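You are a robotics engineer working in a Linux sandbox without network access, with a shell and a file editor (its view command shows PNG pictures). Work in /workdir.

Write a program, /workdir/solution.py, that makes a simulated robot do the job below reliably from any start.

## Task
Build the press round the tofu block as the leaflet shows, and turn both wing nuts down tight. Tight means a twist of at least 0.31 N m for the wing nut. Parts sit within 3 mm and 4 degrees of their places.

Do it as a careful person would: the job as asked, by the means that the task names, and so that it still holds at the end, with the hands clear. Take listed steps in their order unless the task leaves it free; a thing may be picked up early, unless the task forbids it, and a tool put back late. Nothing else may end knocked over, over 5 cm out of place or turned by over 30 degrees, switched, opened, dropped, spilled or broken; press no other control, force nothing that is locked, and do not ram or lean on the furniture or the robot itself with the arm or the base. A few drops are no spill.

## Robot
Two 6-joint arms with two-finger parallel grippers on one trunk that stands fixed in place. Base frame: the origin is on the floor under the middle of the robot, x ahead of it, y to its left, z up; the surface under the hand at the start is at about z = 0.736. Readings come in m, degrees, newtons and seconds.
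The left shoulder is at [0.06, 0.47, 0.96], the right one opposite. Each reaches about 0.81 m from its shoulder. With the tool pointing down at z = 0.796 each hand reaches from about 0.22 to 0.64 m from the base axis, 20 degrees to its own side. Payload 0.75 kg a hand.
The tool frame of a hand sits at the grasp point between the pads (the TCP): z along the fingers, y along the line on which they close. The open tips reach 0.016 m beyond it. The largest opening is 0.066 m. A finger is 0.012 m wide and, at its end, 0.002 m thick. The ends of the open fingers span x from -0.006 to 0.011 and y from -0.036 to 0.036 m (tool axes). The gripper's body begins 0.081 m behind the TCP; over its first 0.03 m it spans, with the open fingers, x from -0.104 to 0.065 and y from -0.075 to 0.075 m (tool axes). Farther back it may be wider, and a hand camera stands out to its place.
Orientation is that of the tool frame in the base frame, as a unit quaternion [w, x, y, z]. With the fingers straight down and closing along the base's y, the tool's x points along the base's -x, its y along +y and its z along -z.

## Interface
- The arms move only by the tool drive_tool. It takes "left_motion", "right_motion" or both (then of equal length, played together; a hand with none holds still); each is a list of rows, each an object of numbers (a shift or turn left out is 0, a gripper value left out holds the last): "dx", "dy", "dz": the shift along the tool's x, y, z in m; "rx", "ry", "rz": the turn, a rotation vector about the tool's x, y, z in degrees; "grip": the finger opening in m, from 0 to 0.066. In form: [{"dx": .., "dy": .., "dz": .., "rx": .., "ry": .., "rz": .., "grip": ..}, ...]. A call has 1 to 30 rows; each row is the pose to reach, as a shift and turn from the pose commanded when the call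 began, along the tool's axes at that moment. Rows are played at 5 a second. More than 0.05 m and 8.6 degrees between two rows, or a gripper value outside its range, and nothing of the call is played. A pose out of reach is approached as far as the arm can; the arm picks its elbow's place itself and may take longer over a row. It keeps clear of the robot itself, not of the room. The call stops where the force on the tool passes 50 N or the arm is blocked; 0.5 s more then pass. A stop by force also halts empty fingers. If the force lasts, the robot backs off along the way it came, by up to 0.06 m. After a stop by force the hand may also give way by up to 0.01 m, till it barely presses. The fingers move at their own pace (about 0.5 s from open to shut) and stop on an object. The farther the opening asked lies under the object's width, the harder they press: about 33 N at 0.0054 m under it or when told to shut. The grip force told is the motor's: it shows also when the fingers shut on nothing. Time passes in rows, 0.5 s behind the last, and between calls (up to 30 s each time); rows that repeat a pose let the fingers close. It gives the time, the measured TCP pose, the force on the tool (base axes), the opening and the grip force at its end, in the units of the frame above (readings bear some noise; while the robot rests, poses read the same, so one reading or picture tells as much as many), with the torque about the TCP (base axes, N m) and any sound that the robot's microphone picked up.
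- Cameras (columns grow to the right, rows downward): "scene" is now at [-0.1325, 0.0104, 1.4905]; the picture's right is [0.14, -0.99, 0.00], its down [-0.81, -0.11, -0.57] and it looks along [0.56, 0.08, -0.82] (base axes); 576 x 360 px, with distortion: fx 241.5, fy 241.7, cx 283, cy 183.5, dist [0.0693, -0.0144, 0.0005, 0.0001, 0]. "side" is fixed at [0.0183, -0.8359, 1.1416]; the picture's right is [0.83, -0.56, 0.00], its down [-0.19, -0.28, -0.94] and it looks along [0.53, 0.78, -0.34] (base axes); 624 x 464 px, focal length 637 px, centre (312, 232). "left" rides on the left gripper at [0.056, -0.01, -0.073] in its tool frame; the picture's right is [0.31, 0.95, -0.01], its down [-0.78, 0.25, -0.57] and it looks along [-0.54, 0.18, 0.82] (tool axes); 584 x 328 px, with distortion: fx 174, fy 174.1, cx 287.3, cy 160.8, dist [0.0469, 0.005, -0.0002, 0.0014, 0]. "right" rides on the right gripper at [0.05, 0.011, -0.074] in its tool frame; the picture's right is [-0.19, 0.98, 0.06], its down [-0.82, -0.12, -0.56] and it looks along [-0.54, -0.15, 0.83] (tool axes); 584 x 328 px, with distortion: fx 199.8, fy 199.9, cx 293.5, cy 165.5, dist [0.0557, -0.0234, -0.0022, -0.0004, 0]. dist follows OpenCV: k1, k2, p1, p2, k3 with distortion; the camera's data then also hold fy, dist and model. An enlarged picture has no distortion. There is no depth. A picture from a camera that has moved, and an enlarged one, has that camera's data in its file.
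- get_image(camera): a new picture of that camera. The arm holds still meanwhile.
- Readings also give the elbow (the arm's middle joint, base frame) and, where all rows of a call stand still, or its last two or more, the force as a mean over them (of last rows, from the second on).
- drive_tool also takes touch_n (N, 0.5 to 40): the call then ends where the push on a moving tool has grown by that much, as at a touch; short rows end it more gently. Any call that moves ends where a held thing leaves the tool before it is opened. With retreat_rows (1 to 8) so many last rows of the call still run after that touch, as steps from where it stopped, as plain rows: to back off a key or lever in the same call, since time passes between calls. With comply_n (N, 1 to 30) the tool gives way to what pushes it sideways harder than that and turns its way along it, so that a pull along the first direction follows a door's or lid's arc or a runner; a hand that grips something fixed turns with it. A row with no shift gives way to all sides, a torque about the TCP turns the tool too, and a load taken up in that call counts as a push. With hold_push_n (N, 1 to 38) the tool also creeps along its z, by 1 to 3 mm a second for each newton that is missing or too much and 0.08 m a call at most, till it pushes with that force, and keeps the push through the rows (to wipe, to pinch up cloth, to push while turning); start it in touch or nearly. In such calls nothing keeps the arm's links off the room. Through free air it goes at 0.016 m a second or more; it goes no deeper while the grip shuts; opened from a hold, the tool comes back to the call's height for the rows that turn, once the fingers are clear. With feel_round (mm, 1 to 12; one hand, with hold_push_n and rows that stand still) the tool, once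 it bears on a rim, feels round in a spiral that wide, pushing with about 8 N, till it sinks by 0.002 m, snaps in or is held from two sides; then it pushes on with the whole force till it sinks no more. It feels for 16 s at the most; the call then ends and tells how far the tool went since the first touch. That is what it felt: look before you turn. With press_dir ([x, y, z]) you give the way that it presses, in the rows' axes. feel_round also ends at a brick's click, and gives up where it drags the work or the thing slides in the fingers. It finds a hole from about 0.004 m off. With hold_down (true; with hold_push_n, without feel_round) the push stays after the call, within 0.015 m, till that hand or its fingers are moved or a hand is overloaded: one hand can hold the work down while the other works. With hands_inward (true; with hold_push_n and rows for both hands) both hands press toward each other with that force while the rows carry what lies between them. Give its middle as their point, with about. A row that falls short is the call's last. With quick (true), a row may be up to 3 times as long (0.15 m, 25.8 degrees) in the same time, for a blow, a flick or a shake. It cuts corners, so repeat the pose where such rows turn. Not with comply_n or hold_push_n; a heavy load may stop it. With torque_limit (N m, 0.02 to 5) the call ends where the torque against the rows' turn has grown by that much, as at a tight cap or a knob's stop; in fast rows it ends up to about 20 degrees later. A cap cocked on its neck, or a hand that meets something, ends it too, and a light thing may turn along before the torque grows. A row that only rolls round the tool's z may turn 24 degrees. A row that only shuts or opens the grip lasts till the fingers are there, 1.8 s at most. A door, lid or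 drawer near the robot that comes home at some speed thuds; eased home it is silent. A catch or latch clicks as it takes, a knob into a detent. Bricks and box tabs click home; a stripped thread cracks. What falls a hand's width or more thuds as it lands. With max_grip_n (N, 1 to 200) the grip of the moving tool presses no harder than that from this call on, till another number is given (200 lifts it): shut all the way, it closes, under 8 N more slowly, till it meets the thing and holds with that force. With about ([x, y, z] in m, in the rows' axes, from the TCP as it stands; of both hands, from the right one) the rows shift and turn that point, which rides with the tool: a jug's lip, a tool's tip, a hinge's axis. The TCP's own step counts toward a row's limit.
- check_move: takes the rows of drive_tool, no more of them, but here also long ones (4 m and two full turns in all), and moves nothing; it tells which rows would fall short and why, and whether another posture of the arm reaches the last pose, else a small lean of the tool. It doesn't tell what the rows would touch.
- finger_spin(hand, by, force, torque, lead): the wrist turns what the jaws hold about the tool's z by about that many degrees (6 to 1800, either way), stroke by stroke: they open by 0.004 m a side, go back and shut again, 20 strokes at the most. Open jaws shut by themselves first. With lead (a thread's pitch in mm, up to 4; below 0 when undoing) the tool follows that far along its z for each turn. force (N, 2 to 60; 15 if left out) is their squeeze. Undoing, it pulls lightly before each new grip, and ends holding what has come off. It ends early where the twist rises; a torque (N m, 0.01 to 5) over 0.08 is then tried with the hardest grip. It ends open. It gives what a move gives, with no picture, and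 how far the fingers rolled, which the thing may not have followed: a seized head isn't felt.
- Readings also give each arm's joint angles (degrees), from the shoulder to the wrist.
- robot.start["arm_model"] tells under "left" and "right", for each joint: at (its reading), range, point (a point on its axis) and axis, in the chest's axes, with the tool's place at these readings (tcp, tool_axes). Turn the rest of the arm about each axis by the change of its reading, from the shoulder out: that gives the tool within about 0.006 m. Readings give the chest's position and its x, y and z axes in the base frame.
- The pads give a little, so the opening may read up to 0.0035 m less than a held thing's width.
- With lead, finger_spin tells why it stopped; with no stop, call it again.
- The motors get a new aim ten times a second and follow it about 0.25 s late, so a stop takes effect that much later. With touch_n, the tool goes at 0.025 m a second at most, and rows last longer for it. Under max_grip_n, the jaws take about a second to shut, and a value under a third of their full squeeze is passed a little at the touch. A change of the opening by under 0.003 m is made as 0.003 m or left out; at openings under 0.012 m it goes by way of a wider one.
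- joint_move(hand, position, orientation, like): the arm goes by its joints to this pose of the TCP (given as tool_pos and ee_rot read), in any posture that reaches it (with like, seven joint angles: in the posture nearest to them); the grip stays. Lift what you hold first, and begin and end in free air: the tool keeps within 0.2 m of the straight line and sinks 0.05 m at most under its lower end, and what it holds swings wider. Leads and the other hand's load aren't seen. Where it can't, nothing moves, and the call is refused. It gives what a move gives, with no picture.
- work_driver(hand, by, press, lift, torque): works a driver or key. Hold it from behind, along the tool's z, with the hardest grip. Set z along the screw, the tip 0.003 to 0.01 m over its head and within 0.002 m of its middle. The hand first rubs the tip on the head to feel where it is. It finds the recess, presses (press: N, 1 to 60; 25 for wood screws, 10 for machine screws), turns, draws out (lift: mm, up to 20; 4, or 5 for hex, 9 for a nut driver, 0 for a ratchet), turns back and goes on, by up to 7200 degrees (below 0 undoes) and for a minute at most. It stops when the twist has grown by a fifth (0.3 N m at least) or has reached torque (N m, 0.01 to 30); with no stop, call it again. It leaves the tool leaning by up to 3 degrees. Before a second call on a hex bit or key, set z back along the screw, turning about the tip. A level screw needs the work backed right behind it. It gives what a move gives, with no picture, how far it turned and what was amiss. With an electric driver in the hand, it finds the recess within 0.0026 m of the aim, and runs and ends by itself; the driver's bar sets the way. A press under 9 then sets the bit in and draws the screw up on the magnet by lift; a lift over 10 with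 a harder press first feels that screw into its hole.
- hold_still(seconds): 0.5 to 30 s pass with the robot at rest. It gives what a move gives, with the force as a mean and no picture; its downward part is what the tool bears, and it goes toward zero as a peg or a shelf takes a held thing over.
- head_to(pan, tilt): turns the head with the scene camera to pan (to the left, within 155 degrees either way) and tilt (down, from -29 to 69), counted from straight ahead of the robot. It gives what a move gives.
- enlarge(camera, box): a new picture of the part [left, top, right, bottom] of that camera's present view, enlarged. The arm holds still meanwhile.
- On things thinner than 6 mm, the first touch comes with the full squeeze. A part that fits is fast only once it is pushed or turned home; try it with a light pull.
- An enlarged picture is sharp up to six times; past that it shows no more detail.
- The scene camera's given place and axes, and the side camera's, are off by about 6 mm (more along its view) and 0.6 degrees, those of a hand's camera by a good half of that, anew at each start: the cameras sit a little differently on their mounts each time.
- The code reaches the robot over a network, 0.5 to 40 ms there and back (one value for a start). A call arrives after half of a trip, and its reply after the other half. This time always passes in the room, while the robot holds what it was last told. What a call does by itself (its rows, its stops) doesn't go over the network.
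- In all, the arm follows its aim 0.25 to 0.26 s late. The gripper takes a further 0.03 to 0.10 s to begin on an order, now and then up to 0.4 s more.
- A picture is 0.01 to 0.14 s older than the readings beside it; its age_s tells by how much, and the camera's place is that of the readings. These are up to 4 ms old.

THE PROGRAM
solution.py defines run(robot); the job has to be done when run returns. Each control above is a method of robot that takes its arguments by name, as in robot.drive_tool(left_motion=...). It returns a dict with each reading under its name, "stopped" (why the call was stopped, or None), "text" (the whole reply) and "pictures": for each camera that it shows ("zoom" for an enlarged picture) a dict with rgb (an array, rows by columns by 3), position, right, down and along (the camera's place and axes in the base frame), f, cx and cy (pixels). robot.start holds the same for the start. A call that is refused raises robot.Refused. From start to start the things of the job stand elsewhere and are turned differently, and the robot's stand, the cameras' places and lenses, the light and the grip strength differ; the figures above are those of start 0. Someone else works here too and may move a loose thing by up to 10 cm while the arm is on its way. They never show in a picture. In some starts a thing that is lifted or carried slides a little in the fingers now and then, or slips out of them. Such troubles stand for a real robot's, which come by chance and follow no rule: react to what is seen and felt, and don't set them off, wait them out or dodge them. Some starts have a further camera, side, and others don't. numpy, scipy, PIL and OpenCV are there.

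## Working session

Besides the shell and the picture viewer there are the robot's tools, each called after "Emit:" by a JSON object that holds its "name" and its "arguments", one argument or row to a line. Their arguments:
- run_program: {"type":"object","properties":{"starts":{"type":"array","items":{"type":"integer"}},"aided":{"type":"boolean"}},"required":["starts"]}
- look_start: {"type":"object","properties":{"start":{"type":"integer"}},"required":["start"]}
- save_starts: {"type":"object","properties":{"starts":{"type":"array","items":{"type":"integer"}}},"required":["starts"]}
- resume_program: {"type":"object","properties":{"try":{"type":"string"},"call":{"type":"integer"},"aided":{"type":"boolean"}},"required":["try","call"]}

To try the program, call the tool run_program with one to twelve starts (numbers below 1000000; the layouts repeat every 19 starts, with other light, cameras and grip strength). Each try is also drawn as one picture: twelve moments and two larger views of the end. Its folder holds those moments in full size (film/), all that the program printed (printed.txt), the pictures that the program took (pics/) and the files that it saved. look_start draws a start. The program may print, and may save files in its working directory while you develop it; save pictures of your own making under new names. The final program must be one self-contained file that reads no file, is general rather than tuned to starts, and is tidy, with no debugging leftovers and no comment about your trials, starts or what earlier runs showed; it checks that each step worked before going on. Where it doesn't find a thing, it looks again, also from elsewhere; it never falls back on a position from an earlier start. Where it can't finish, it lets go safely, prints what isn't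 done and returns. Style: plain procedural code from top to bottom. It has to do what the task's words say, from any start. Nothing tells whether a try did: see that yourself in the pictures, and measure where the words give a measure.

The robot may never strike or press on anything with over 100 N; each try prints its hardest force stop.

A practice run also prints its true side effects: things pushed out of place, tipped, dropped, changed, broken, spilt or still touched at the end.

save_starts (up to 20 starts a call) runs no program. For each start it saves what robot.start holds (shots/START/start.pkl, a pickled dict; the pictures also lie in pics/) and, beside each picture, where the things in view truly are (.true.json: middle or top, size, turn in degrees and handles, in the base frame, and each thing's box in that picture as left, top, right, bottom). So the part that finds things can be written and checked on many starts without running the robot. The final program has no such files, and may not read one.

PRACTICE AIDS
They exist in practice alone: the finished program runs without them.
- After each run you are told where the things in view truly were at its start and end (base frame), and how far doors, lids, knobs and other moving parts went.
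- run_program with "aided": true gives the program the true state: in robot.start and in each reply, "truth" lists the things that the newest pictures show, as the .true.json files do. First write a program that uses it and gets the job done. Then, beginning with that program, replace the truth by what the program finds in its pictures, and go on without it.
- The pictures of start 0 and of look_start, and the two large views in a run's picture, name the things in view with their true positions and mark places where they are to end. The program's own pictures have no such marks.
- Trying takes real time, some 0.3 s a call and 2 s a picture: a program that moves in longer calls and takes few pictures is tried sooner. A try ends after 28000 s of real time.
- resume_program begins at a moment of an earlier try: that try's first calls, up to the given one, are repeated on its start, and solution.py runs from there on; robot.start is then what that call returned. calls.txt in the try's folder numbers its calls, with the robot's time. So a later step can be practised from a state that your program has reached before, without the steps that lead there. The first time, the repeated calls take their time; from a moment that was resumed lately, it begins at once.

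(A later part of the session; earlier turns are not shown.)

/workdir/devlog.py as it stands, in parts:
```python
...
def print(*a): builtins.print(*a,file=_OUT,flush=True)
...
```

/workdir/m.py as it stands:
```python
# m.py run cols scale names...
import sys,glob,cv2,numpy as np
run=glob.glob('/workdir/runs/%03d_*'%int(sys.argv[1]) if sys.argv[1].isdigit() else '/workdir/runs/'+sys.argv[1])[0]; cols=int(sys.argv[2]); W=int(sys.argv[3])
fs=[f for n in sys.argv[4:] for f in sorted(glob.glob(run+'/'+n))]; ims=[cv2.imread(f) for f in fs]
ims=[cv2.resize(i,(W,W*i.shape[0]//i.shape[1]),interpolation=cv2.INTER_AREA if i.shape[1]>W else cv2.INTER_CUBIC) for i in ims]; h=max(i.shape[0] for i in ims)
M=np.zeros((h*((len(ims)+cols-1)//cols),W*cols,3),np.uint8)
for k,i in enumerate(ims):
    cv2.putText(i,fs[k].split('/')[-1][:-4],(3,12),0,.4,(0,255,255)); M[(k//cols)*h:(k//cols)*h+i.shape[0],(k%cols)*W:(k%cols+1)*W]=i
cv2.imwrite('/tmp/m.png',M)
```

View /tmp/m.png

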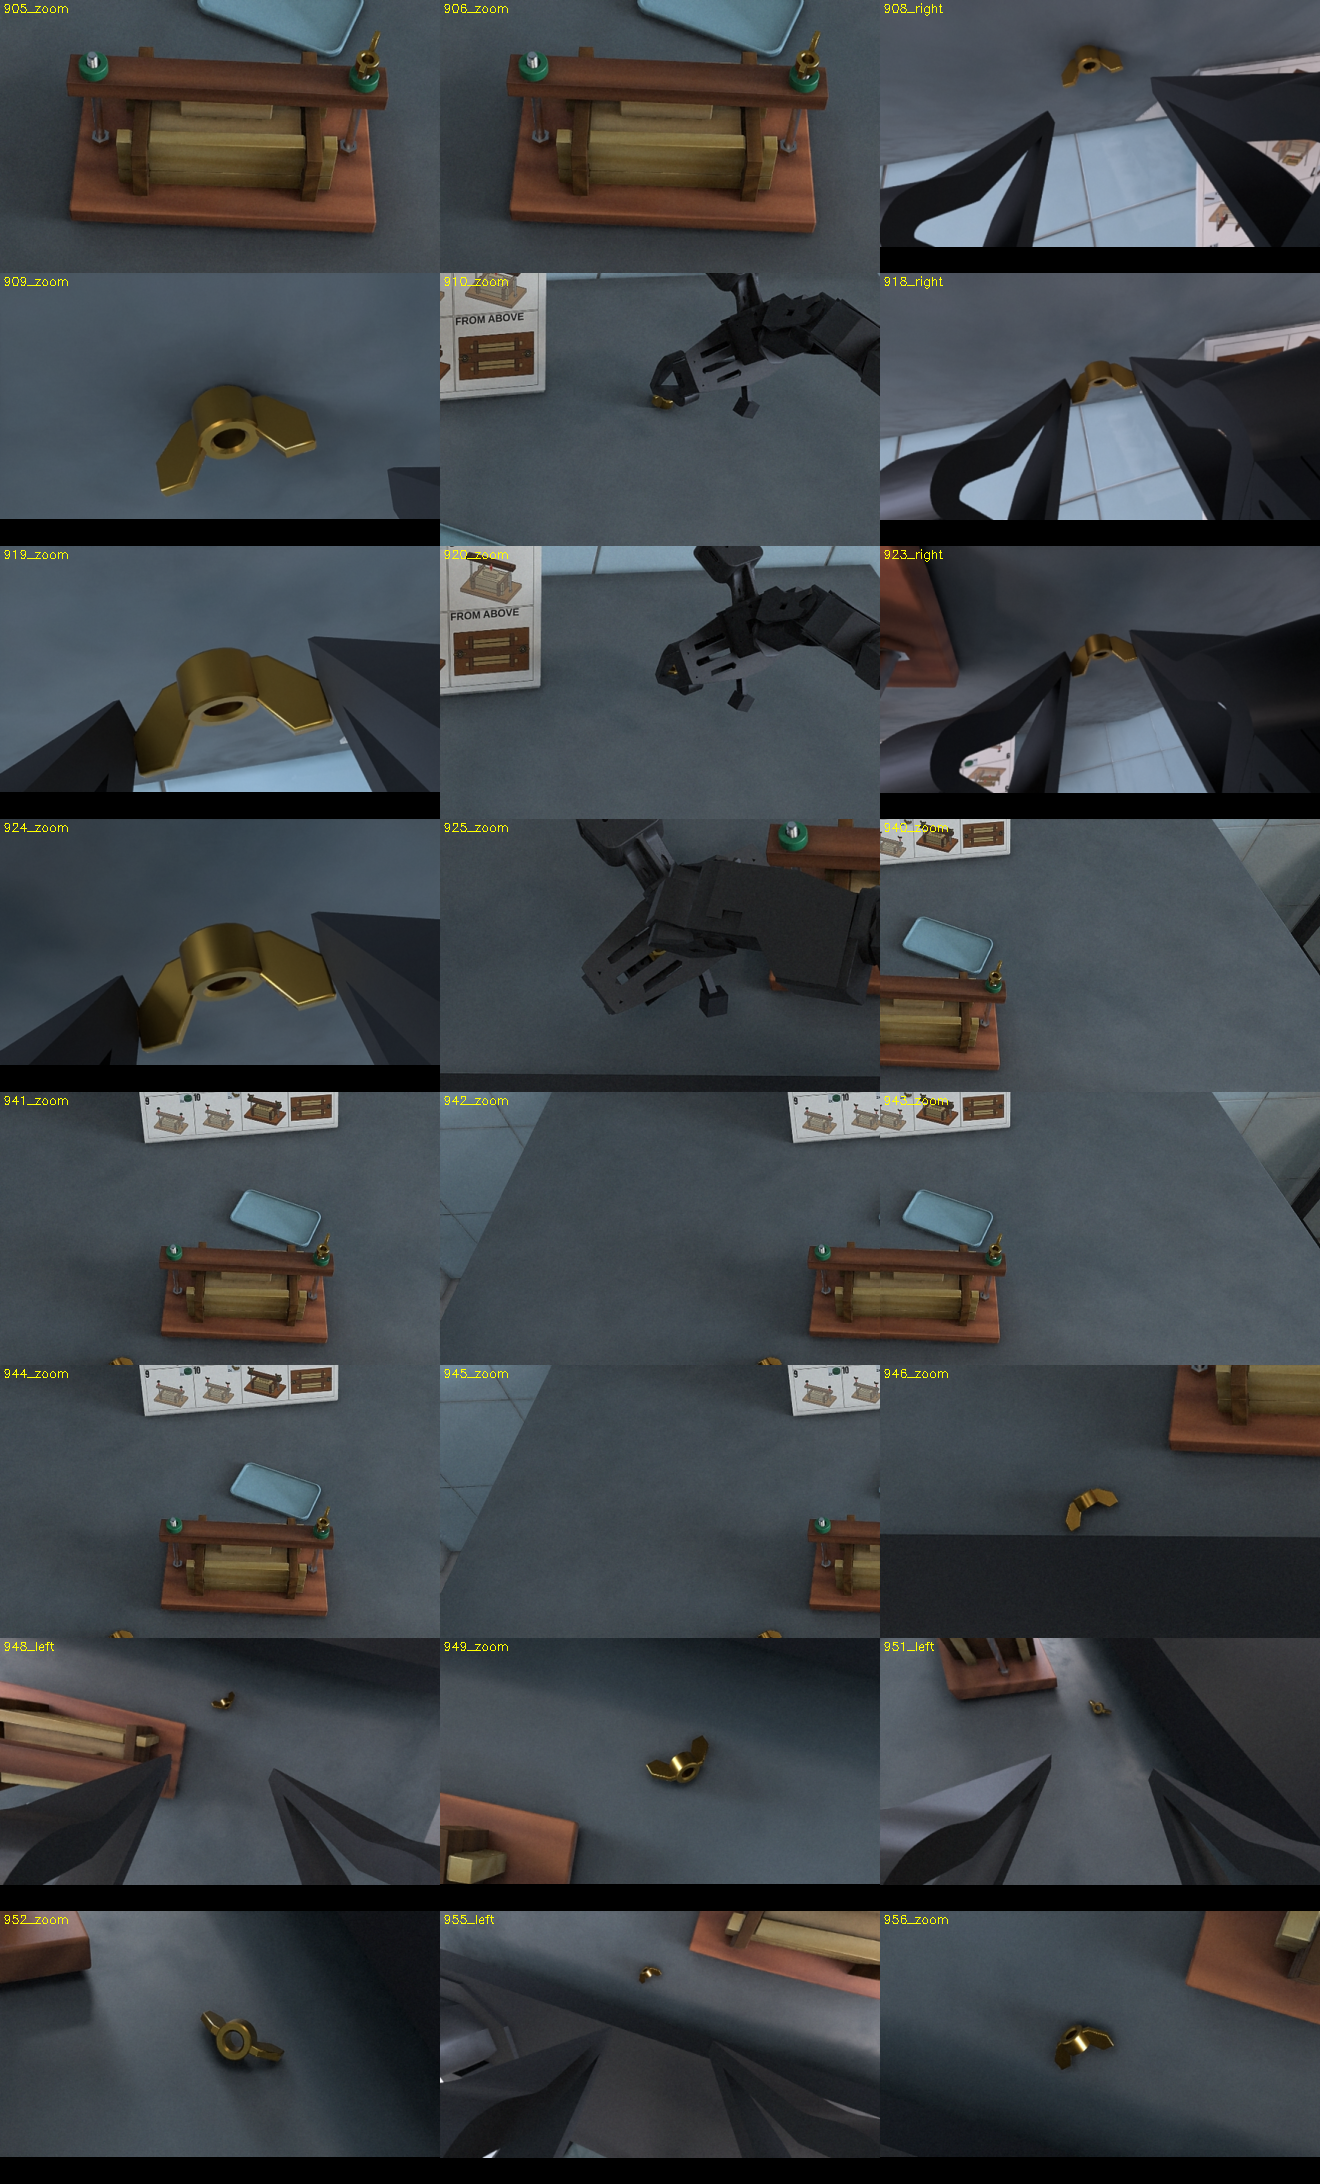

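```bash
cd /workdir && cat src/i_steps.py
```

```text
# ---------------------------------------------------------------- taking a part and setting it down

def grip_force(cell, part):
    """The tofu is held gently, and a little harder after each grip on it that failed."""
    failures = sum(kind == "tofu" for kind, _ in cell["failed grips"])
    return min(9 + 1.5 * failures, 12) if part["kind"] == "tofu" else 200


def part_ends(part):
    return np.array([-X, X]) * 0.8 * part["shape"]["corners"][:, 0].max()


def load_ends(arm):
    return carry_points(arm["hold"], part_ends(arm["held"]))


def see_load(cell, arm, factor=1):
    """Sees how the load sits in the fingers now; factor widens the search. Tells whether it was seen.

    How far off a small part is hardly shows, so it is taken to slide mainly along the fingers.
    """
    part, tool = arm["held"], hand_pose(arm)
    if part["kind"] == "tofu":
        part["shape"] = finished(tofu_shape(np.clip(arm["opening"] / cell["size"], 40, 50)), cell["size"])
    part["pose"] = tool @ arm["hold"]
    sideways = 1.5 * MM if part["shape"]["span"] > 0.03 else 0.25 * MM * factor
    spread = factor * np.r_[sideways, 0.5 * MM, 1.5 * MM, 1 * DEG, 2.5 * DEG, 0.7 * DEG]
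    seen = arm["opening"] > 1.5 * MM and look(cell, arm, part, spread, tool[:3, :3], carry_points(tool, Z * 0.012))
    arm["hold"] = inverse(hand_pose(arm)) @ part["pose"]
    return seen


def look_at_lying(cell, arm, part):
    """Sees where a part lies. Its turn doesn't show if it is round, and is then left as it was."""
    before, shape = dict(part), part["shape"]
    spread, axes = np.r_[3 * MM, 3 * MM, 0, 0, 0, 3 * DEG], part["pose"][:3, :3]
    if axes[2, 2] < 1 - 1e-9:
        spread = np.r_[1, 1, 1, 1 / shape["top"], 1 / shape["span"], 1 / shape["span"]] * 1.5 * MM
    if not look(cell, arm, part, spread, axes):
        raise Failed(f"the {part['kind']} is not where it was")
    if part["kind"] == "collar":
        part["pose"] = part["pose"] @ turn(Z * yaw_of(inverse(part["pose"]) @ before["pose"]))
    if length(centre_of(part) - centre_of(before)) > 0.01:
        raise Failed(f"the {part['kind']} has been moved")


def drawn_off(pose, height):
    """The tool's pose when the fingers have slid upward along their faces."""
    return shift(height * (Z - pose[2, 1] * pose[:3, 1])) @ pose


def way_down(part, goal, height):
    """The tool's pose on its way down to the part. At the dish it comes from aside, clear of the tofu's top."""
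    return drawn_off(goal, height) if part["kind"] == "dish" else shift(Z * height) @ goal


def close_round(cell, arm, part, grip, force):
    """Comes down from above the part and shuts the fingers on it. At the dish's low rim they sink till they touch."""
    goal, tips = part["pose"] @ grip["pose"], FINGERTIP + np.array([-Y, Y]) * grip["opening"] / 2
    deeper = 6 * MM if part["kind"] == "dish" else 0
    for tolerance in (2.8 * MM, 4 * MM):
        line_up(cell, arm, way_down(part, goal, min(grip["depth"] + 8 * MM, HOVER - 3 * MM)), tips, 1.5 * MM)
        step_to(cell, arm, way_down(part, goal, 5 * MM), tips)
        sink(cell, arm, goal, tips, 1.2 * MM - deeper)
        centre(cell, arm, goal, tips, 1.2 * MM, 0.5)
        miss = difference(hand_pose(arm), goal)
        if length(miss[:3] - Z * np.clip(miss[2], 0, deeper)) < tolerance:
            break
    else:
        raise Failed(f"the fingers did not get round the {part['kind']}")
    set_grip(cell, arm, 0, force)
    print('   pick miss', miss / U6, 'opening', arm["opening"] / MM, 'of', grip["width"] / MM)
    if arm["opening"] < max(0.8 * grip["width"] - 4 * MM, 1.2 * MM):
        raise Failed(f"the fingers missed the {part['kind']}")
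    arm.update(held=part, hold=inverse(hand_pose(arm)) @ part["pose"], taken_from=part["pose"])


def take_hold(cell, arm, part, grip, force):
    """Grips the part where it lies."""
    park(cell, arm)
    arm["grip"], cell["last grips"] = grip["opening"], [(part, grip["pose"])]
    travel(cell, arm, joints_for(arm, way_down(part, part["pose"] @ grip["pose"], HOVER)))
    look_at_lying(cell, arm, part)
    if np.isinf(room_costs(arm, part["pose"] @ [grip["pose"]], np.r_[grip["opening"]], pick_obstacles(cell, part), MM)):
        raise Failed(f"the {part['kind']} has shifted")
    close_round(cell, arm, part, grip, force)


def check_load(cell, arm, factor=1):
    """Looks at the load, and fails if it has slid so far that the fingers barely have it."""
    if not see_load(cell, arm, factor):
        raise Failed(f"the {arm['held']['kind']} is not seen in the fingers")
    if carry_points(arm["taken_from"] @ inverse(arm["hold"]), FINGERTIP)[2] > arm["shallowest"]:
        raise Failed(f"the {arm['held']['kind']} has slid in the fingers")


def pick_up(cell, arm, part, grip):
    take_hold(cell, arm, part, grip, grip_force(cell, part))
    arm["hold"] = inverse(grip["settled"]) @ grip["pose"] @ arm["hold"]
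    arm["shallowest"] = carry_points(part["pose"] @ grip["pose"], FINGERTIP)[2] + 0.5 * grip["depth"] + 2 * MM
    rise(cell, arm)
    forget_error(arm, LOCAL, 3)
    check_load(cell, arm, 2)


def let_go(cell, arm, hover=HOVER):
    """Stops pressing, opens the fingers as far as there is room, and draws them off along their faces."""
    part, pose = arm["held"], hand_pose(arm)
    slack = np.minimum(arm["command"], arm["joints"] + leads(arm, arm["joints"]).mean(0))
    play(cell, [(arm, [np.where(np.arange(6) == 1, slack, arm["command"])])])
    if part:
        part.update(pose=pose @ arm["hold"], shape=cell["shapes"].get(part["kind"], part["shape"]))
    openings = np.clip(arm["opening"] + np.r_[9, 26, 16, 12, 7] * MM, 0.013, OPEN)
    set_grip(cell, arm, openings[room_costs(arm, np.array([pose] * 5), openings, obstacles(cell), 0.012).argmin()])
    arm["held"] = None
    print('      opened', arm['opening'] / MM)
    move_straight(cell, arm, drawn_off(pose, hover), 5 * MM)
    forget_error(arm, LOCAL, 3)


def set_down(cell, arm, spot):
    travel(cell, arm, np.clip(joints_for(arm, shift(Z * HOVER) @ spot @ inverse(arm["hold"])), LOWEST, HIGHEST))
    see_load(cell, arm, 2)
    goal, ends = spot @ inverse(arm["hold"]), load_ends(arm)
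    line_up(cell, arm, shift(Z * 8 * MM) @ goal, ends, 2 * MM)
    sink(cell, arm, goal, ends, 0)
    let_go(cell, arm)


def free_spot(cell, arm, near):
    """Where to leave the load near that pose, the tofu on its dish, and whether it comes to stand there."""
    part, tool, best = arm["held"], inverse(arm["hold"]), (np.inf, arm["taken_from"], False)
    rests, extras = rest_options(arm, part, tool[None], np.array([arm["opening"]]), 65)
    for (extra, rest), yaw in itertools.product(sorted(zip(extras[:, 0], rests), key=lambda pair: pair[0]), (0, np.pi)):
        if extra + 2 < best[0]:
            part["pose"] = level_pose(np.r_[near[:2, 3], 0], yaw_of(near) + yaw) @ rest
            on_dish = [dish["pose"] @ level_pose(Z * (DISH_FLOOR * MM - TABLE), yaw) @ rest
                       for dish in parts_of(cell, "dish") if part["kind"] == "tofu"]
            spots = np.reshape(on_dish + list(free_motions(cell, [part]) @ part["pose"]), (-1, 4, 4))
            costs = extra + hand_costs(arm, spots @ tool, arm["opening"] + 0.01, obstacles(cell, part), 7 * MM)
            costs[1:] += 20 * len(on_dish)
            costs += np.linalg.norm((spots - near)[:, :2, ::3], axis=1) @ [0.3, 3] * (10 if near[2, 2] > 0.9 else 1)
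            best = min([best] + [(cost, spot, extra < 10) for cost, spot in zip(costs, spots)], key=lambda one: one[0])
    print('   spot', best[0], best[2], (best[1][:3, 3] - Z * TABLE) / MM, Rotation.from_matrix(best[1][:3, :3]).as_euler('ZYX') / DEG)
    return best[1:]


def put_away(cell, arm, near):
    part = arm["held"]
    spot, stands = free_spot(cell, arm, near)
    set_down(cell, arm, spot)
    if stands:
        spot = level_pose(np.r_[spot[:2, 3], lowest(part["shape"], spot)], yaw_of(spot))
    part["pose"] = shift((centre_of(part) - centre_of(dict(part, pose=spot))) * [1, 1, 0]) @ spot


def stage(cell, plan):
    """Slides or carries a part to another spot on the table."""
    arm, part, grip, spot = plan["arm"], plan["part"], plan["grip"], plan["spot"]
    if plan["slide"]:
        take_hold(cell, arm, part, grip, min(grip_force(cell, part), 20))
        part.setdefault("home", part["pose"])
        offsets = [inverse(part["pose"]) @ other["pose"] for other in plan["group"]]
        height = height_over(arm, part["pose"] @ grip["pose"], [FINGERTIP]) + MM
        follow(cell, [(arm, joints_for(arm, shift(Z * min(height, MM)) @ plan["tools"]))], 6 * MM, False)
        let_go(cell, arm)
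        slide = twist(difference(spot, part["pose"]) * [1, 1, 0, 0, 0, 1], spot[:3, 3])
        set_poses(plan["group"], slide @ spot @ offsets)
    else:
        pick_up(cell, arm, part, grip)
        put_away(cell, arm, spot)
    review(cell)


def drag(cell, plan):
    """Presses the shut fingers on a part and draws it nearer."""
    arm, part = plan["arm"], plan["part"]
    park(cell, arm)
    arm["grip"], touch = 0.0, inverse(part["pose"]) @ plan["tool"]
    cell["last grips"] = [(part, touch)]
    travel(cell, arm, joints_for(arm, way_down(part, plan["tool"], HOVER if part["kind"] == "dish" else 0.015)))
    look_at_lying(cell, arm, part)
    part.setdefault("home", part["pose"])
    goal, start = part["pose"] @ touch, centre_of(part)
    step_to(cell, arm, way_down(part, goal, 0.015), [FINGERTIP])
    line_up(cell, arm, way_down(part, goal, 7 * MM), [FINGERTIP], 1.5 * MM)
    sink(cell, arm, goal, [FINGERTIP], -2 * MM)
    step_to(cell, arm, hand_pose(arm), [FINGERTIP], False, 0.027 * length((goal[:3, 3] - arm["shoulder"])[:2]) ** 2)
    print('   pressing', difference(goal, hand_pose(arm)) / U6, cell['robot'].last[arm['side'] + '_contact_force'])
    path = straight_path(arm, plan["drag"] @ hand_pose(arm))
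    follow(cell, [(arm, path + np.eye(6)[1] * 1.2 * DEG)], 4 * MM, False)
    set_poses(plan["group"], plan["drag"] @ [member["pose"] for member in plan["group"]])
    rise(cell, arm)
    review(cell)
    if any(length(centre_of(other) - start) < 0.015 for other in parts_of(cell, part["kind"])):
        cell["failed grips"].append((part["kind"], touch))
```

```bash
cd /workdir && cat > solution.py <<'EOF'
def run(robot):
    r = robot.start
    print(r["text"][:900])
    for cam in ("right", "scene"):
        r = robot.get_image(camera=cam)
        for t in r.get("truth", []):
            if "nut" in str(t)[:60] or "base" in str(t)[:60]:
                print(cam, str(t)[:260])
    robot.enlarge(camera="right", box=[150, 60, 450, 230])
    try:
        robot.get_image(camera="side")
    except robot.Refused:
        pass
EOF
cat src/f_motion.py; sed -n 1,400p src/g_look.py | grep -n "^def " 
```

```text
# ---------------------------------------------------------------- moving the arms
# A joint comes to rest short of its command, by an amount that depends on the way it went. The command leads by that.

SIDES = ("left", "right")
OPEN, HOVER = 0.066, 0.035
WEIGHTS = {"tofu": 2.5, "plate": 0.8, "bar": 0.8, "wide side": 0.5, "wide end": 0.3, "narrow side": 0.25}


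def new_arm(start, side):
    model = start["arm_model"][side]
    chest = shift(start["chest position"])
    chest[:3, :3] = np.transpose(start["chest axes"])
    tool = shift(model["tcp"])
    tool[:3, :3] = Rotation.from_matrix(np.transpose(model["tool_axes"])).as_matrix()
    arm = dict(side=side, shoulder=carry_points(chest, model["point"][1]), error=0 * ERROR_SPREAD,
               doubt=np.diag(ERROR_SPREAD ** 2), mount=inverse(chest @ tool) @ camera_pose(start["pictures"][side]),
               grey=table_grey(start["pictures"][side]), learned=np.zeros((2, 6)), grip=OPEN, held=None)
    note_readings(arm, start)
    return arm


def note_readings(arm, reply):
    side = arm["side"]
    arm["angles"] = reply[side + "_joint angles"]
    sense = -1 if side == "left" else 1
    joints = np.delete(arm["angles"], 2) * [sense, 1, 1, sense, 1, sense] * DEG
    frames = arm_frames(arm, joints)
    place = frames[-1, :3, 3]
    rates = np.cross(np.einsum("nij,nj->ni", frames[:-1, :3, :3], JOINT_AXES), place - frames[:-1, :3, 3]).T
    arm["joints"] = joints + np.linalg.pinv(rates) @ (reply[side + "_tool_pos"] - place)
    arm["opening"] = reply[side + "_width"]
    arm["twist"] = float(frames[-1, :3, 2] @ reply[side + "_ft_torque"])


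def leads(arm, joints):
    """By how much the command must lead each joint when it falls (first row) and when it grows (second row)."""
    forearm = FOREARM * np.sin(joints[1] + joints[2])
    radius = UPPER_ARM * np.sin(joints[1] + UPPER_ARM_LEAN) + forearm
    usual = [[-0.3, -4.2 * radius, -3.3 * forearm, -0.07, -0.3, -0.2], [0.3, -0.45, -0.1, 0.07, -0.15, 0.2]]
    weight = WEIGHTS.get(arm["held"]["kind"], 0) if arm["held"] else 0
    return (usual - 0.4 * weight * np.r_[0, radius, forearm, 0, 0, 0]) * DEG + arm["learned"]


def take_command(cell, arm):
    """Commands the arm to stay where it is, so that its command is known."""
    arm["command"] = arm["joints"] + leads(arm, arm["joints"]).mean(0)
    pose = arm_frames(arm, arm["command"])[-1]
    orientation = np.roll(Rotation.from_matrix(pose[:3, :3]).as_quat(), 1)
    try:
        note_readings(arm, cell["robot"].joint_move(hand=arm["side"], position=pose[:3, 3].tolist(),
                                                    orientation=orientation.tolist(), like=arm["angles"]))
    except cell["robot"].Refused:
        arm["command"] = arm["joints"]


def play(cell, tracks, **options):
    """Plays rows of joint commands, given as (arm, rows) for one arm or both. Rows that are too long are split."""
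    tracks = [(arm, np.r_[[arm["command"]], commands]) for arm, commands in tracks]
    marks = np.r_[0, np.cumsum(np.ceil(np.max([row_counts(arm, commands, 0.048) for arm, commands in tracks], 0)))]
    for first in range(1, int(marks[-1]) + 1, 30):
        motions = {}
        for arm, commands in tracks:
            origin = inverse(arm_frames(arm, arm["command"])[-1])
            motions[arm["side"] + "_motion"] = rows = []
            for command in interpolate(np.arange(first, marks[-1] + 1)[:30], marks, commands):
                step = origin @ arm_frames(arm, command)[-1]
                values = np.r_[step[:3, 3], turn_vector(step) / DEG, arm["grip"]]
                rows.append(dict(zip(("dx", "dy", "dz", "rx", "ry", "rz", "grip"), values.tolist())))
                arm["command"] = command
        reply = cell["robot"].drive_tool(**motions, **options)
        for arm in cell["arms"]:
            note_readings(arm, reply)
        if reply["stopped"] or "out of reach" in reply["text"]:
            for arm in cell["arms"]:
                take_command(cell, arm)
            raise Failed(reply["stopped"] or "a hand could not reach its aim")


def row_counts(arm, path, pace):
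    """How many rows each leg of a joint path takes at so many metres a row. A hand that only rolls may go faster."""
    poses = [arm_frames(arm, joints)[-1] for joints in path]
    steps = np.array([difference(a, b) for a, b in zip(poses, poses[1:])])
    fastest = 7.5 * DEG + 0.2 * pace if np.ptp(path[:, :5], axis=0).any() else 20 * DEG
    turns = np.linalg.norm(steps[:, 3:], axis=1) / min(fastest, pace / 0.12)
    return np.maximum(np.linalg.norm(steps[:, :3], axis=1) / pace, turns) + 1e-6


def follow(cell, paths, pace, learn=True):
    """Moves through joint readings, given as (arm, path) for one arm or both, easing in and out."""
    legs = len(paths[0][1])
    marks = np.linspace(0, legs, legs * int(np.ceil(16 / legs)) + 1)
    fine = [interpolate(marks, np.arange(legs + 1), np.r_[[arm["joints"]], path]) for arm, path in paths]
    counts = np.max([row_counts(arm, path, pace) for (arm, _), path in zip(paths, fine)], 0)
    rows = int(counts.sum() + 3)
    speeds = np.minimum(np.minimum(np.arange(rows), np.arange(rows)[::-1]) + 1, 3)
    progress = np.r_[0, np.cumsum(speeds)] / speeds.sum() * counts.sum()
    tracks, ways = [], []
    for (arm, _), path in zip(paths, fine):
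        aims = interpolate(progress, np.r_[0, np.cumsum(counts)], path)
        commands, way = [arm["command"]], np.zeros(6)
        for before, aim in zip(aims, aims[1:]):
            way = np.where(abs(aim - before) > 1e-7, np.sign(aim - before), way)
            commands.append(np.where(way == 0, commands[-1], aim + np.choose(way > 0, leads(arm, aim))))
        tracks.append((arm, commands[1:] + commands[-1:] * 2))
        ways.append(way)
    play(cell, tracks)
    if learn:
        for (arm, _), path, way in zip(paths, fine, ways):
            short = np.clip(path[-1] - arm["joints"], -DEG, DEG) * (way != 0)
            gain = 0.3 + np.r_[0.4, 0.4, 0.3, 0, 0, 0.15] * [way < 0, way > 0]
            arm["learned"] = np.clip(arm["learned"] + gain * short, -2 * DEG, 2 * DEG)


def straight_path(arm, goal):
    pose = hand_pose(arm)
    path = joints_for(arm, np.array([between(pose, goal, share) for share in np.linspace(0, 1, 9)[1:]]))
    path[:, 5] = np.unwrap(np.r_[arm["joints"][5], path[:, 5]])[1:]
    return np.clip(path, LOWEST - 0.7 * DEG, HIGHEST + 0.7 * DEG)


def move_straight(cell, arm, goal, pace):
    follow(cell, [(arm, straight_path(arm, goal))], pace)


def rise(cell, arm):
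    move_straight(cell, arm, shift(Z * HOVER) @ hand_pose(arm), 8 * MM)


def set_grip(cell, arm, opening, force=200):
    """Moves the fingers. A gentle squeeze is built up slowly, which takes some seconds."""
    arm["grip"] = float(np.clip(opening, 0, OPEN))
    for limit in [5] * 4 + [force] * 3 if force < 15 else [force]:
        play(cell, [(arm, [arm["command"]] * 4)], max_grip_n=limit)
        print('      grip', arm["opening"] / MM, cell["robot"].last[arm["side"] + "_gripper_force"]) if force < 15 else None


def weighed_misses(pose, goal, points):
    """How far points that ride with the tool are from their goals; height and slant count less than the rest."""
    shifts = (carry_points(goal, points) - carry_points(pose, points)) * [1, 1, 0.3]
    return np.r_[shifts.ravel() / np.sqrt(len(points)), 0.02 * difference(pose, goal)[3:]]


def step_to(cell, arm, goal, points, in_air=True, press=0.0):
    """A short, exact move of points that ride with the tool. Stiff joints stay still where the wrist can make up.

    press is how much farther down the shoulder alone is sent. A stiff joint that sticks is eased, lest it slip later.
    """
    joints = joints_for(arm, goal)
    joints[5] = arm["joints"][5] + wrap(joints[5] - arm["joints"][5])
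    limited = np.clip(joints, LOWEST - 0.7 * DEG, HIGHEST + 0.7 * DEG)
    still = abs(limited - arm["joints"]) < np.r_[(0.15, 0, 0.7) if in_air else (0.4, 0, 1.9), 0, 0, 0] * DEG
    free = ~still & (limited == joints)
    joints = np.where(still, arm["joints"], limited)
    misses = [weighed_misses(true_pose(arm, joints + 1e-5 * way), goal, points) for way in np.eye(7, 6)]
    joints[free] += np.linalg.lstsq((misses[6] - np.array(misses[:6])[free]).T / 1e-5, misses[6])[0]
    joints[1] += press / length((goal[:3, 3] - arm["shoulder"])[:2])
    if abs(joints[1] - arm["joints"][1]) < 0.07 * DEG:
        joints[1] = arm["joints"][1]
    follow(cell, [(arm, [joints])], 4 * MM, in_air)
    stuck = (joints - arm["joints"]) * ~still * [1, 0, 1, 0, 0, 0]
    if not in_air and abs(stuck).max() > 0.3 * DEG:
        play(cell, [(arm, [arm["command"] - stuck])])


def level_misses(arm, goal, points, change=0):
    return (carry_points(goal, points) - carry_points(true_pose(arm, arm["joints"] + change), points))[:, :2]


def steer(cell, arm, goal, points, keep, radius=0.0):
    """Brings points that ride with the tool over their goals by the wrist alone, by way of a circle if it has a radius.

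    keep is the share of the joints' strain that is kept up against friction. With none, the wrist goes slack while
    the arm presses on.
    """
    misses = np.array([level_misses(arm, goal, points, 1e-5 * way).ravel() for way in np.eye(7, 6)[3:]])
    circle = np.r_[ring_ways(10 if radius else 1) * radius, np.zeros((2, 3))][:, :2]
    changes = (misses[3] + np.tile(circle, len(points))) @ np.linalg.pinv((misses[3] - misses[:3]) / 1e-5, 0.05)
    strain = np.clip(arm["command"] - arm["joints"], -DEG, DEG)
    eased = arm["joints"] + keep * strain + (1 - keep) * leads(arm, arm["joints"]).mean(0)
    play(cell, [(arm, np.r_[(eased if keep else arm["command"])[:3], eased[3:]] + np.c_[0 * changes, changes])])


def centre(cell, arm, goal, points, tolerance, keep):
    for _ in range(8):
        print('      centre', difference(goal, hand_pose(arm)) / U6, '%.1f' % (np.linalg.norm(level_misses(arm, goal, points), axis=1).max() / MM))
        if np.linalg.norm(level_misses(arm, goal, points), axis=1).max() < tolerance:
            return
        steer(cell, arm, goal, points, keep)


def height_over(arm, goal, points):
    return (carry_points(hand_pose(arm), points) - carry_points(goal, points))[:, 2].mean()


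def line_up(cell, arm, goal, points, tolerance, in_air=True):
    for _ in range(3):
        step_to(cell, arm, goal, points, in_air)
        if -1.5 * MM < height_over(arm, goal, points) < 2.5 * MM:
            break
    centre(cell, arm, goal, points, tolerance, 0.5)


def sink(cell, arm, goal, points, lowest_height=0.5 * MM):
    """Goes down till the points are that high over their goals or meet a light resistance. Gives their height."""
    wanted = height = height_over(arm, goal, points)
    while height > lowest_height and height - wanted < 3 * MM:
        wanted, likely = min(wanted, height + 1.2 * MM) - 2.2 * MM, height - 1.2 * MM
        step_to(cell, arm, shift(Z * likely) @ goal, points, False, likely - wanted)
        height = height_over(arm, goal, points)
        print('      sink %.1f' % (wanted / MM), difference(goal, hand_pose(arm)) / U6)
    return height


9:def hand_body(arm, margin=1.5 * MM):
13:def finger_body(arm):
19:def arm_bodies(cell):
28:def enlarged(cell, name, pose, points):
38:def scene_view(cell, points):
44:def hand_view(cell, arm, points=None):
53:def table_views(cell):
57:def fit_hand(arm, own_views, other_views, bodies, freedoms, others=()):
71:def resize(cell, size):
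77:def find_base(cell, views):
94:def missing_kinds(cell):
98:def standing_height(kind):
102:def find_standing_parts(cell, views):
110:def find_dish(cell, near):
127:def parts_of(cell, kind):
131:def forget_part(cell, part):
135:def press_parts(cell):
139:def frame_parts(cell):
144:def loose_parts(cell):
148:def covered(cell, part):
153:def lookout_joints(arm):
165:def relearn(arm, sightings, stretch):
174:def find_mount(arm, views):
185:def calibrate(cell, scene_views):
221:def survey(cell, pan):
242:def set_poses(bodies, poses):
247:def wider_and_wider(members):
256:def look(cell, arm, target, spread, axes=np.eye(3), about=None):
292:def refit(cell, views, members, far, angle):
309:def refit_press(cell, views):
319:def find_press_again(cell, views):
329:def viewpoints(cell, arm, spot, count):
342:def views_round(cell, arm, spot, radius, count):
356:def sweep_views(cell, arm):
363:def with_changes(cell, view):
367:def likely_spots(cell, shape, views, checked):
382:def plainest_pose(kind, shape, pose):
395:def find_near(cell, kind, spot):
```

Emit:
{"name": "resume_program", "arguments": {
  "try": "061_start271",
  "call": 878,
  "aided": true
}}

```text
start 271: the program ran to its end; ended at 1486 s after 4 calls; force stops 0; side effects: tp nut is still touched; picture: runs/062_start271/film.png
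truly, at the start (base frame, m): press base middle [0.457, -0.027, 0.807], turned -102.0 degrees; tofu block middle [0.629, -0.054, 0.761], turned 79.0 degrees; narrow side board middle [0.449, 0.251, 0.748], turned -90.0 degrees; narrow side board middle [0.5, 0.235, 0.748], turned -97.0 degrees; wide end board middle [0.418, -0.238, 0.758], turned 8.0 degrees; wide end board middle [0.562, -0.21, 0.758], turned 35.0 degrees; wide side board middle [0.564, 0.235, 0.758], turned -93.0 degrees; wide side board middle [0.617, 0.264, 0.758], turned -96.0 degrees; narrow end board middle [0.62, -0.274, 0.748], turned 52.0 degrees; narrow end board middle [0.435, -0.309, 0.748], turned -41.0 degrees; pressing plate middle [0.719, -0.206, 0.755], turned -66.0 degrees; cross bar middle [0.676, 0.197, 0.747], turned -92.0 degrees; press collar middle [0.629, 0.376, 0.742], turned -103.0 degrees; press collar middle [0.526, 0.378, 0.742], turned -56.0 degrees; wing nut middle [0.55, -0.43, 0.748], turned -32.0 degrees; wing nut middle [0.763, -0.367, 0.748], turned -60.0 degrees
truly, at the end (base frame, m): press base middle [0.357, -0.035, 0.807], turned -92.0 degrees; narrow side board middle [0.322, -0.035, 0.77], turned 88.0 degrees; narrow side board middle [0.393, -0.037, 0.77], turned -92.0 degrees; wide end board middle [0.36, 0.032, 0.78], turned -2.0 degrees; wide end board middle [0.356, -0.104, 0.78], turned 178.0 degrees; wide side board middle [0.323, -0.035, 0.8], turned -92.0 degrees; wide side board middle [0.394, -0.037, 0.8], turned -92.0 degrees; narrow end board middle [0.356, -0.104, 0.81], turned 178.0 degrees; narrow end board middle [0.36, 0.032, 0.81], turned 178.0 degrees; pressing plate middle [0.357, -0.035, 0.821], turned -92.0 degrees; cross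 bar middle [0.357, -0.034, 0.848], turned -93.0 degrees; press collar middle [0.353, -0.14, 0.862], turned -85.0 degrees; press collar middle [0.361, 0.068, 0.862], turned 24.0 degrees; wing nut middle [0.353, -0.139, 0.884], turned -24.0 degrees; wing nut middle [0.313, 0.177, 0.785], turned -44.0 degrees; tofu dish middle [0.532, -0.093, 0.742], turned -115.0 degrees
time: 1486.2
left_tool_pos: [0.2597, 0.6197, 1.0184]
left_ee_rot: [0.004, 0.001, 1.0, 0.002]
left_contact_force: [3.0, 1.9, 0.6]
left_mean force: [3.25, 1.61, 1.24]
left_ft_torque: [0.05, 0.0, 0.09]
left_width: 0.047
left_gripper_force: 0.1
left_joint angles: [-37.0, -20.4, 0.0, 118.8, 0.1, 81.2, -37.1]
left_elbow: [0.021, 0.441, 1.262]
right_tool_pos: [0.3074, 0.1707, 0.7994]
right_ee_rot: [0.206, -0.332, 0.913, 0.114]
right_contact_force: [-3.2, -10.2, 1.1]
right_mean force: [-2.78, -9.71, 1.0]
right_ft_torque: [0.05, 0.0, 0.02]
right_width: 0.0413
right_gripper_force: 33.1
right_joint angles: [71.8, 70.6, 0.0, 24.6, -11.9, 60.0, 35.6]
right_elbow: [0.154, -0.1819, 1.004]
right joints allow a turn about the tool's z of: [130.0, -210.0]
chest position: [-0.0001, 0.0, 0.96]
chest axes: [[1.0, 0.0, 0.0], [0.0, 1.0, 0.0], [0.0, 0.0, 1.0]]
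head pan, tilt: [0.0, 49.9]
right {'name': 'press base', 'centre': [0.357, -0.035, 0.807], 'size': [0.247, 0.138, 0.14], 'yaw': -92.0, 'tilt': 0, 'foot_top_z': [0.737, 0.877]}
right {'name': 'wing nut', 'centre': [0.353, -0.139, 0.884], 'size': [0.043, 0.016, 0.02], 'yaw': -24.0, 'tilt': 0, 'foot_top_z': [0.874, 0.894]}
right {'name': 'wing nut', 'centre': [0.313, 0.177, 0.785], 'size': [0.043, 0.016, 0.02], 'yaw': -44.0, 'tilt': 14, 'foot_top_z': [0.772, 0.797]}
scene {'name': 'press base', 'centre': [0.357, -0.035, 0.807], 'size': [0.247, 0.138, 0.14], 'yaw': -92.0, 'tilt': 0, 'foot_top_z': [0.737, 0.877]}
scene {'name': 'wing nut', 'centre': [0.353, -0.139, 0.884], 'size': [0.043, 0.016, 0.02], 'yaw': -24.0, 'tilt': 0, 'foot_top_z': [0.874, 0.894]}
scene {'name': 'wing nut', 'centre': [0.313, 0.177, 0.785], 'size': [0.043, 0.016, 0.02], 'yaw': -44.0, 'tilt': 14, 'foot_top_z': [0.772, 0.797]}
```

```bash
cd /workdir && cp final_c.txt solution.py; cat src/e_kinematics.py; cat src/n_run.py; grep -n "set_down\|put_away\|sink(" src/*.py
```

```text
# ---------------------------------------------------------------- the arms' kinematics
# Joints, in radians and with the same sense on both sides: waist, shoulder, elbow, forearm roll, wrist, hand roll.

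UPPER_ARM, UPPER_ARM_LEAN, FOREARM, HAND = 0.30585, 11.22 * DEG, 0.3, 0.2
JOINT_AXES = np.array([Z, Y, Y, Z, Y, Z])
LOWEST = np.array([-150, -60, 26, -100, 14, -168]) * DEG
HIGHEST = np.array([150, 69, 150, 100, 120, 168]) * DEG
MIDDLE = np.array([0.45, 0, TABLE])


def solve_joints(arm, poses):
    """The joints that give these tool poses. Out of reach, the elbow comes out below its limit."""
    axes = poses[..., :3, :3]
    wrist = poses[..., :3, 3] - HAND * axes[..., 2] - arm["shoulder"]
    span = np.linalg.norm(wrist, axis=-1)
    waist = np.arctan2(wrist[..., 1], wrist[..., 0])
    bend = np.arccos(np.clip((span ** 2 - UPPER_ARM ** 2 - FOREARM ** 2) / (2 * UPPER_ARM * FOREARM), -1, 1))
    upper = np.arccos(wrist[..., 2] / span) - np.arctan2(FOREARM * np.sin(bend), UPPER_ARM + FOREARM * np.cos(bend))
    forearm = Rotation.from_euler("ZY", np.stack([waist, upper + bend], -1)).as_matrix()
    rest = np.swapaxes(forearm, -1, -2) @ axes
    return np.stack([waist, upper - UPPER_ARM_LEAN, bend + UPPER_ARM_LEAN, np.arctan2(rest[..., 1, 2], rest[..., 0, 2]),
                     np.arccos(np.clip(rest[..., 2, 2], -1, 1)), np.arctan2(rest[..., 2, 1], -rest[..., 2, 0])], -1)


def arm_frames(arm, joints):
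    """The frame behind each joint, and last the tool's."""
    elbow = UPPER_ARM * (np.sin(UPPER_ARM_LEAN) * X + np.cos(UPPER_ARM_LEAN) * Z)
    frames = [shift(arm["shoulder"])]
    for link, axis, angle in zip((0, 0, elbow, FOREARM * Z, 0, 0), JOINT_AXES, joints):
        frames.append(frames[-1] @ shift(link) @ turn(axis * angle))
    return np.array(frames[1:] + [frames[-1] @ shift(HAND * Z)])


def within_limits(joints):
    return ((joints > LOWEST) & (joints < HIGHEST)).all(-1)


# ---------------------------------------------------------------- where a hand truly is
# An arm's error is a shift and turn of the whole arm, a stretch of the room, a shift of the tool, the joints' offsets,
# a wobble of two wrist joints, and a remainder that holds only near the present pose. A Kalman filter follows it.

WHOLE, STRETCH, TOOL, OFFSETS, WOBBLE, LOCAL = slice(6), 6, slice(7, 10), slice(10, 16), slice(16, 20), slice(20, 26)
ERROR_SPREAD = np.r_[[10 * MM] * 3, [0.6 * DEG] * 3, 0.015, [0.8 * MM] * 3, np.r_[0.7, 0.4, 0.3, 2.2, 2.4, 1.8] * DEG,
                     [0.15 * DEG] * 4, [0.35 * MM] * 3, [0.07 * DEG] * 3]


def joint_offsets(error, joints):
    offsets = error[OFFSETS] + 0 * joints
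    offsets[..., 3:5] += error[WOBBLE][:2] * np.sin(joints[..., 3:5]) + error[WOBBLE][2:] * np.cos(joints[..., 3:5])
    return offsets


def stretched(poses, factor):
    poses = np.array(poses)
    poses[..., :3, 3] = MIDDLE + (poses[..., :3, 3] - MIDDLE) * factor
    return poses


def true_pose(arm, joints, change=0):
    """Where the tool is when the joints read so."""
    error = arm["error"] + change
    pose = stretched(arm_frames(arm, joints + joint_offsets(error, joints))[-1], 1 + error[STRETCH])
    return twist(error[WHOLE], MIDDLE) @ pose @ shift(error[TOOL]) @ twist(error[LOCAL], 0 * Z)


def hand_pose(arm):
    return true_pose(arm, arm["joints"])


def joints_for(arm, poses):
    """What the joints must read for the tool to be truly at these poses."""
    error = arm["error"]
    poses = inverse(twist(error[WHOLE], MIDDLE)) @ poses @ inverse(shift(error[TOOL]) @ twist(error[LOCAL], 0 * Z))
    joints = solve_joints(arm, stretched(poses, 1 / (1 + error[STRETCH])))
    return joints - joint_offsets(error, joints - error[OFFSETS])


def error_effects(arm, joints):
    pose = true_pose(arm, joints)
    steps = 1e-5 * np.eye(len(ERROR_SPREAD))
    return np.array([difference(pose, true_pose(arm, joints, step)) for step in steps]).T / 1e-5


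def learn_error(arm, joints, pose, doubt):
    """Takes in that the tool was seen at this pose, with that doubt left, while the joints read so."""
    effects = error_effects(arm, joints)
    expected = effects @ arm["doubt"] @ effects.T
    gain = np.linalg.solve(expected, effects @ arm["doubt"]).T
    for _ in range(2):
        arm["error"] = arm["error"] + gain @ difference(true_pose(arm, joints), pose)
    arm["doubt"] = arm["doubt"] - gain @ (expected - doubt) @ gain.T


def forget_error(arm, which, factor=1.0):
    arm["error"][which] = 0
    arm["doubt"][which, :] = arm["doubt"][:, which] = 0
    own = np.arange(len(ERROR_SPREAD))[which]
    arm["doubt"][own, own] = (factor * ERROR_SPREAD[which]) ** 2


# ---------------------------------------------------------------- the whole job

def dish_offset(cell):
    """How far the dish was slid and turned, as a share of what is allowed."""
    offsets = [offset_from(dish["pose"], dish["home"]) for dish in parts_of(cell, "dish") if "home" in dish]
    return max((max(length(offset[:2]) / 0.05, abs(offset[5]) / (30 * DEG)) for offset in offsets), default=0)


def return_dish(cell):
    cell["dish moves"] += 1
    review(cell)
    find_dish(cell, parts_of(cell, "dish")[0]["pose"])
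    dish = parts_of(cell, "dish")[0]
    home = turned_like(dish["home"], dish["pose"])
    x, y, yaw = combinations(*[(-1, -0.5, 0, 0.5, 1)] * 3)
    spots = np.array([twist(offset, home[:3, 3]) @ home for offset in np.c_[x, y, 0 * x, np.outer(yaw, Z) * 12] * 0.02])
    costs = np.where(gaps(dish["shape"], spots, obstacles(cell, dish)) > 4 * MM, x ** 2 + y ** 2 + yaw ** 2, np.inf)
    plan = staging_plan(cell, [dish], spots @ inverse(dish["pose"]), costs)
    if not np.isfinite(plan["cost"]):
        raise Failed("the dish can't be put back")
    print('DISH', plan['cost'], gd(plan['grip']), difference(plan['spot'], home) / U6)
    stage(cell, plan)


def steps_left(cell):
    """What is not done yet, in its order."""
    done = {"survey": cell["fixtures"], "base": cell["pulled"], **{kind: not free_places(cell, kind) for kind in STEPS},
            "dish": dish_offset(cell) < 0.72 or cell["dish moves"] > 2,
            "tightening": sum(nut["resisted"] > 1 for nut in built_nuts(cell)) == 2}
    return [step for step in done if not done[step]]


def do_step(cell, step, failures):
    if step == "survey":
        survey(cell, (0, 12, -12)[failures % 3])
    elif step == "base":
        pull_base(cell)
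    elif step == "dish":
        return_dish(cell)
    elif step == "tightening":
        tighten_nuts(cell)
    else:
        build_in(cell, step)


def free_hand(cell, arm):
    """Stands the load somewhere safe if there still is one, and opens the fingers."""
    part = arm["held"]
    lifted = part and length((part["pose"] - arm["taken_from"])[:3, 3]) > 4 * MM
    if lifted and not among(part, cell["built"]) and part["kind"] != "dish":
        set_grip(cell, arm, 0, grip_force(cell, part))
        if arm["opening"] < 2 * MM:
            arm["held"] = None
        else:
            move_straight(cell, arm, shift(Z * 0.02) @ hand_pose(arm), 5 * MM)
            see_load(cell, arm, 3)
            put_away(cell, arm, part["pose"])
    if any(length(centre_of(nut) - hand_pose(arm)[:3, 3]) < 0.025 for nut in built_nuts(cell)):
        set_grip(cell, arm, OPEN)
        rise(cell, arm)
    elif arm["held"] or arm["grip"] == 0:
        let_go(cell, arm)


def recover(cell):
    """Frees the hands and looks at everything anew. The part that was last handled is searched for afresh."""
    for arm in cell["arms"]:
        free_hand(cell, arm)
    for part, pose in cell.pop("last grips", ()):
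        cell["failed grips"].append((part["kind"], pose))
        if part["kind"] != "dish" and not among(part, cell["built"]):
            forget_part(cell, part)
    find_in_place(cell, 0.88, 2.5 * MM)
    review(cell)
    find_in_place(cell, 0.75, 4 * MM)
    inspect(cell)


def withdraw(cell, arm):
    """Frees the hand and takes it away from the work."""
    for _ in range(3):
        try:
            free_hand(cell, arm)
            park(cell, *(other for other in cell["arms"] if other is not arm))
            return
        except (Failed, cell["robot"].Refused) as trouble:
            print(f"Trouble in letting go: {trouble}.")


def report(cell):
    faults = steps_left(cell) + [f"the {part['kind']} is {astray(cell, part, 0) / MM:.0f} mm off its place"
                                 for part in cell["built"] if astray(cell, part, 0) > 3 * MM]
    faults += ["the dish is not back in its place"] * int(dish_offset(cell) > 1)
    print(f"Not done: {', '.join(faults)}." if faults else "The press is built and both nuts are tight.")


def new_cell(robot):
    """All that is known about the robot and the things on the table."""
    return {"robot": robot, "arms": [new_arm(robot.start, side) for side in SIDES], "parts": [], "built": [],
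            "fixtures": [], "failed grips": [], "pulled": False, "rebuilt": False, "dish moves": 0}


def run(robot):
    """Does step after step. Where one fails, it frees the hands, looks at everything anew and goes on from there."""
    cell, failures = new_cell(robot), 0
    for _ in range(70):
        try:
            if failures and "survey" not in steps_left(cell):
                recover(cell)
            do_step(cell, steps_left(cell)[0], failures)
            failures = 0
        except (Failed, robot.Refused) as trouble:
            print(f"Trouble: {trouble}.")
            failures += 1
        if failures > 5 or not steps_left(cell):
            break
    for arm in cell["arms"]:
        withdraw(cell, arm)
    report(cell)


src/f_motion.py:203:def sink(cell, arm, goal, points, lowest_height=0.5 * MM):
src/i_steps.py:64:        sink(cell, arm, goal, tips, 1.2 * MM - deeper)
src/i_steps.py:121:def set_down(cell, arm, spot):
src/i_steps.py:126:    sink(cell, arm, goal, ends, 0)
src/i_steps.py:148:def put_away(cell, arm, near):
src/i_steps.py:151:    set_down(cell, arm, spot)
src/i_steps.py:171:        put_away(cell, arm, spot)
src/i_steps.py:187:    sink(cell, arm, goal, [FINGERTIP], -2 * MM)
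src/k_build.py:71:        caught = sink(cell, arm, aim, ends, height + 0.5 * MM)
src/k_build.py:279:            put_away(cell, plan["arm"], part["pose"])
src/l_nuts.py:69:            height = sink(cell, arm, goal, middle, 5 * MM)
src/n_run.py:57:            put_away(cell, arm, part["pose"])
```

```bash
cd /workdir && sed -n 57,70p src/g_look.py; sed -n 242,292p src/g_look.py; ls runs/062_start271/pics; python m.py 062_start271 2 600 'pics/00[1-9]*.png' 'pics/[1-9]*.png'
```

```text
def fit_hand(arm, own_views, other_views, bodies, freedoms, others=()):
    """A fit in which the hand may be elsewhere than thought. Gives the tool's pose and the doubt about it."""
    joints = own_views[0]["joints"]
    tool = dict(pose=true_pose(arm, joints))
    riders = [tool] + [body for body in bodies if body is arm["held"]]
    for view in own_views:
        view["pose"], view["hiding"][0]["pose"] = tool["pose"] @ arm["mount"], tool["pose"]
        riders += [view, view["hiding"][0]]
    effects = error_effects(arm, joints)
    free = freedom(riders, tool["pose"][:3, 3], effects @ arm["doubt"] @ effects.T)
    fit(own_views + other_views, bodies, [free] + freedoms, others)
    return tool["pose"], free["doubt"]


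def set_poses(bodies, poses):
    for body, pose in zip(bodies, poses):
        body["pose"] = pose


def wider_and_wider(members):
    """Yields how widely to search. A long part is also tried farther along, since its long edges suit anywhere."""
    yield from (1, 4)
    for slide in (-0.035, 0.035) * int(members[0]["shape"]["span"] > 0.04):
        motion = shift(slide * members[0]["pose"][:3, 0])
        set_poses(members, [motion @ member["pose"] for member in members])
        yield 4


def look(cell, arm, target, spread, axes=np.eye(3), about=None):
    """Fits the hand, the target and the parts round it to new pictures. Tells whether the target was there.

    spread is how far the target is likely to have shifted and turned, along these axes and about that point.
    """
    middle, base = centre_of(target), cell["base"]
    radius = max(target["shape"]["span"] + 0.03, 0.06)
    frame = middle + ring_ways(8) * radius
    own = [hand_view(cell, arm)] + ([hand_view(cell, arm, middle + ring_ways(8) * 0.045)] if radius < 0.07 else [])
    scene = scene_view(cell, np.r_[frame + Z * 0.02, frame - Z * 0.06])
    near = [part for part in cell["parts"] if length(centre_of(part) - middle) < 0.15 + part["shape"]["span"]]
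    press, before = press_parts(cell), [part["pose"] for part in cell["parts"]]
    best, members = dict(match=0.62, poses=before), press if target is base else [target]
    for factor in wider_and_wider(members):
        freedoms = [sliding(part, 0.5 * MM, 0.4 * DEG) for part in near
                    if not (among(part, [target, base]) or covered(cell, part))]
        if target is not base:
            freedoms += [freedom(group, base["pose"][:3, 3], share * np.r_[1.5 * MM, 1.5 * MM, 0, 0, 0, 0.6 * DEG])
                         for group, share in ((press, factor), (frame_parts(cell), 0.5)) if group]
        freedoms.append(freedom(members, middle if about is None else about, factor * np.array(spread), axes))
        hand = fit_hand(arm, own, [scene], near, freedoms, [part for part in cell["parts"] if not among(part, near)])
        margin = 0.05 if factor == 1 else 0.03 + 5 / max(target["seen"], 1)
        if target["seen"] > 12 and target["match"] > best["match"] + margin:
            best = dict(match=target["match"], hand=hand, poses=[
                part["pose"] if part["match"] > 0.6 or among(part, press) else pose
                for part, pose in zip(cell["parts"], before)])
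        set_poses(cell["parts"], before)
        if best["match"] > 0.88:
            break
    set_poses(cell["parts"], best["poses"])
    target["match"] = best["match"]
    if "hand" in best:
        learn_error(arm, arm["joints"], *best["hand"])
    return "hand" in best


def refit(cell, views, members, far, angle):
936_right.json
936_right.png
937_scene.json
937_scene.png
938_zoom.json
938_zoom.png
939_side.json
939_side.png
```

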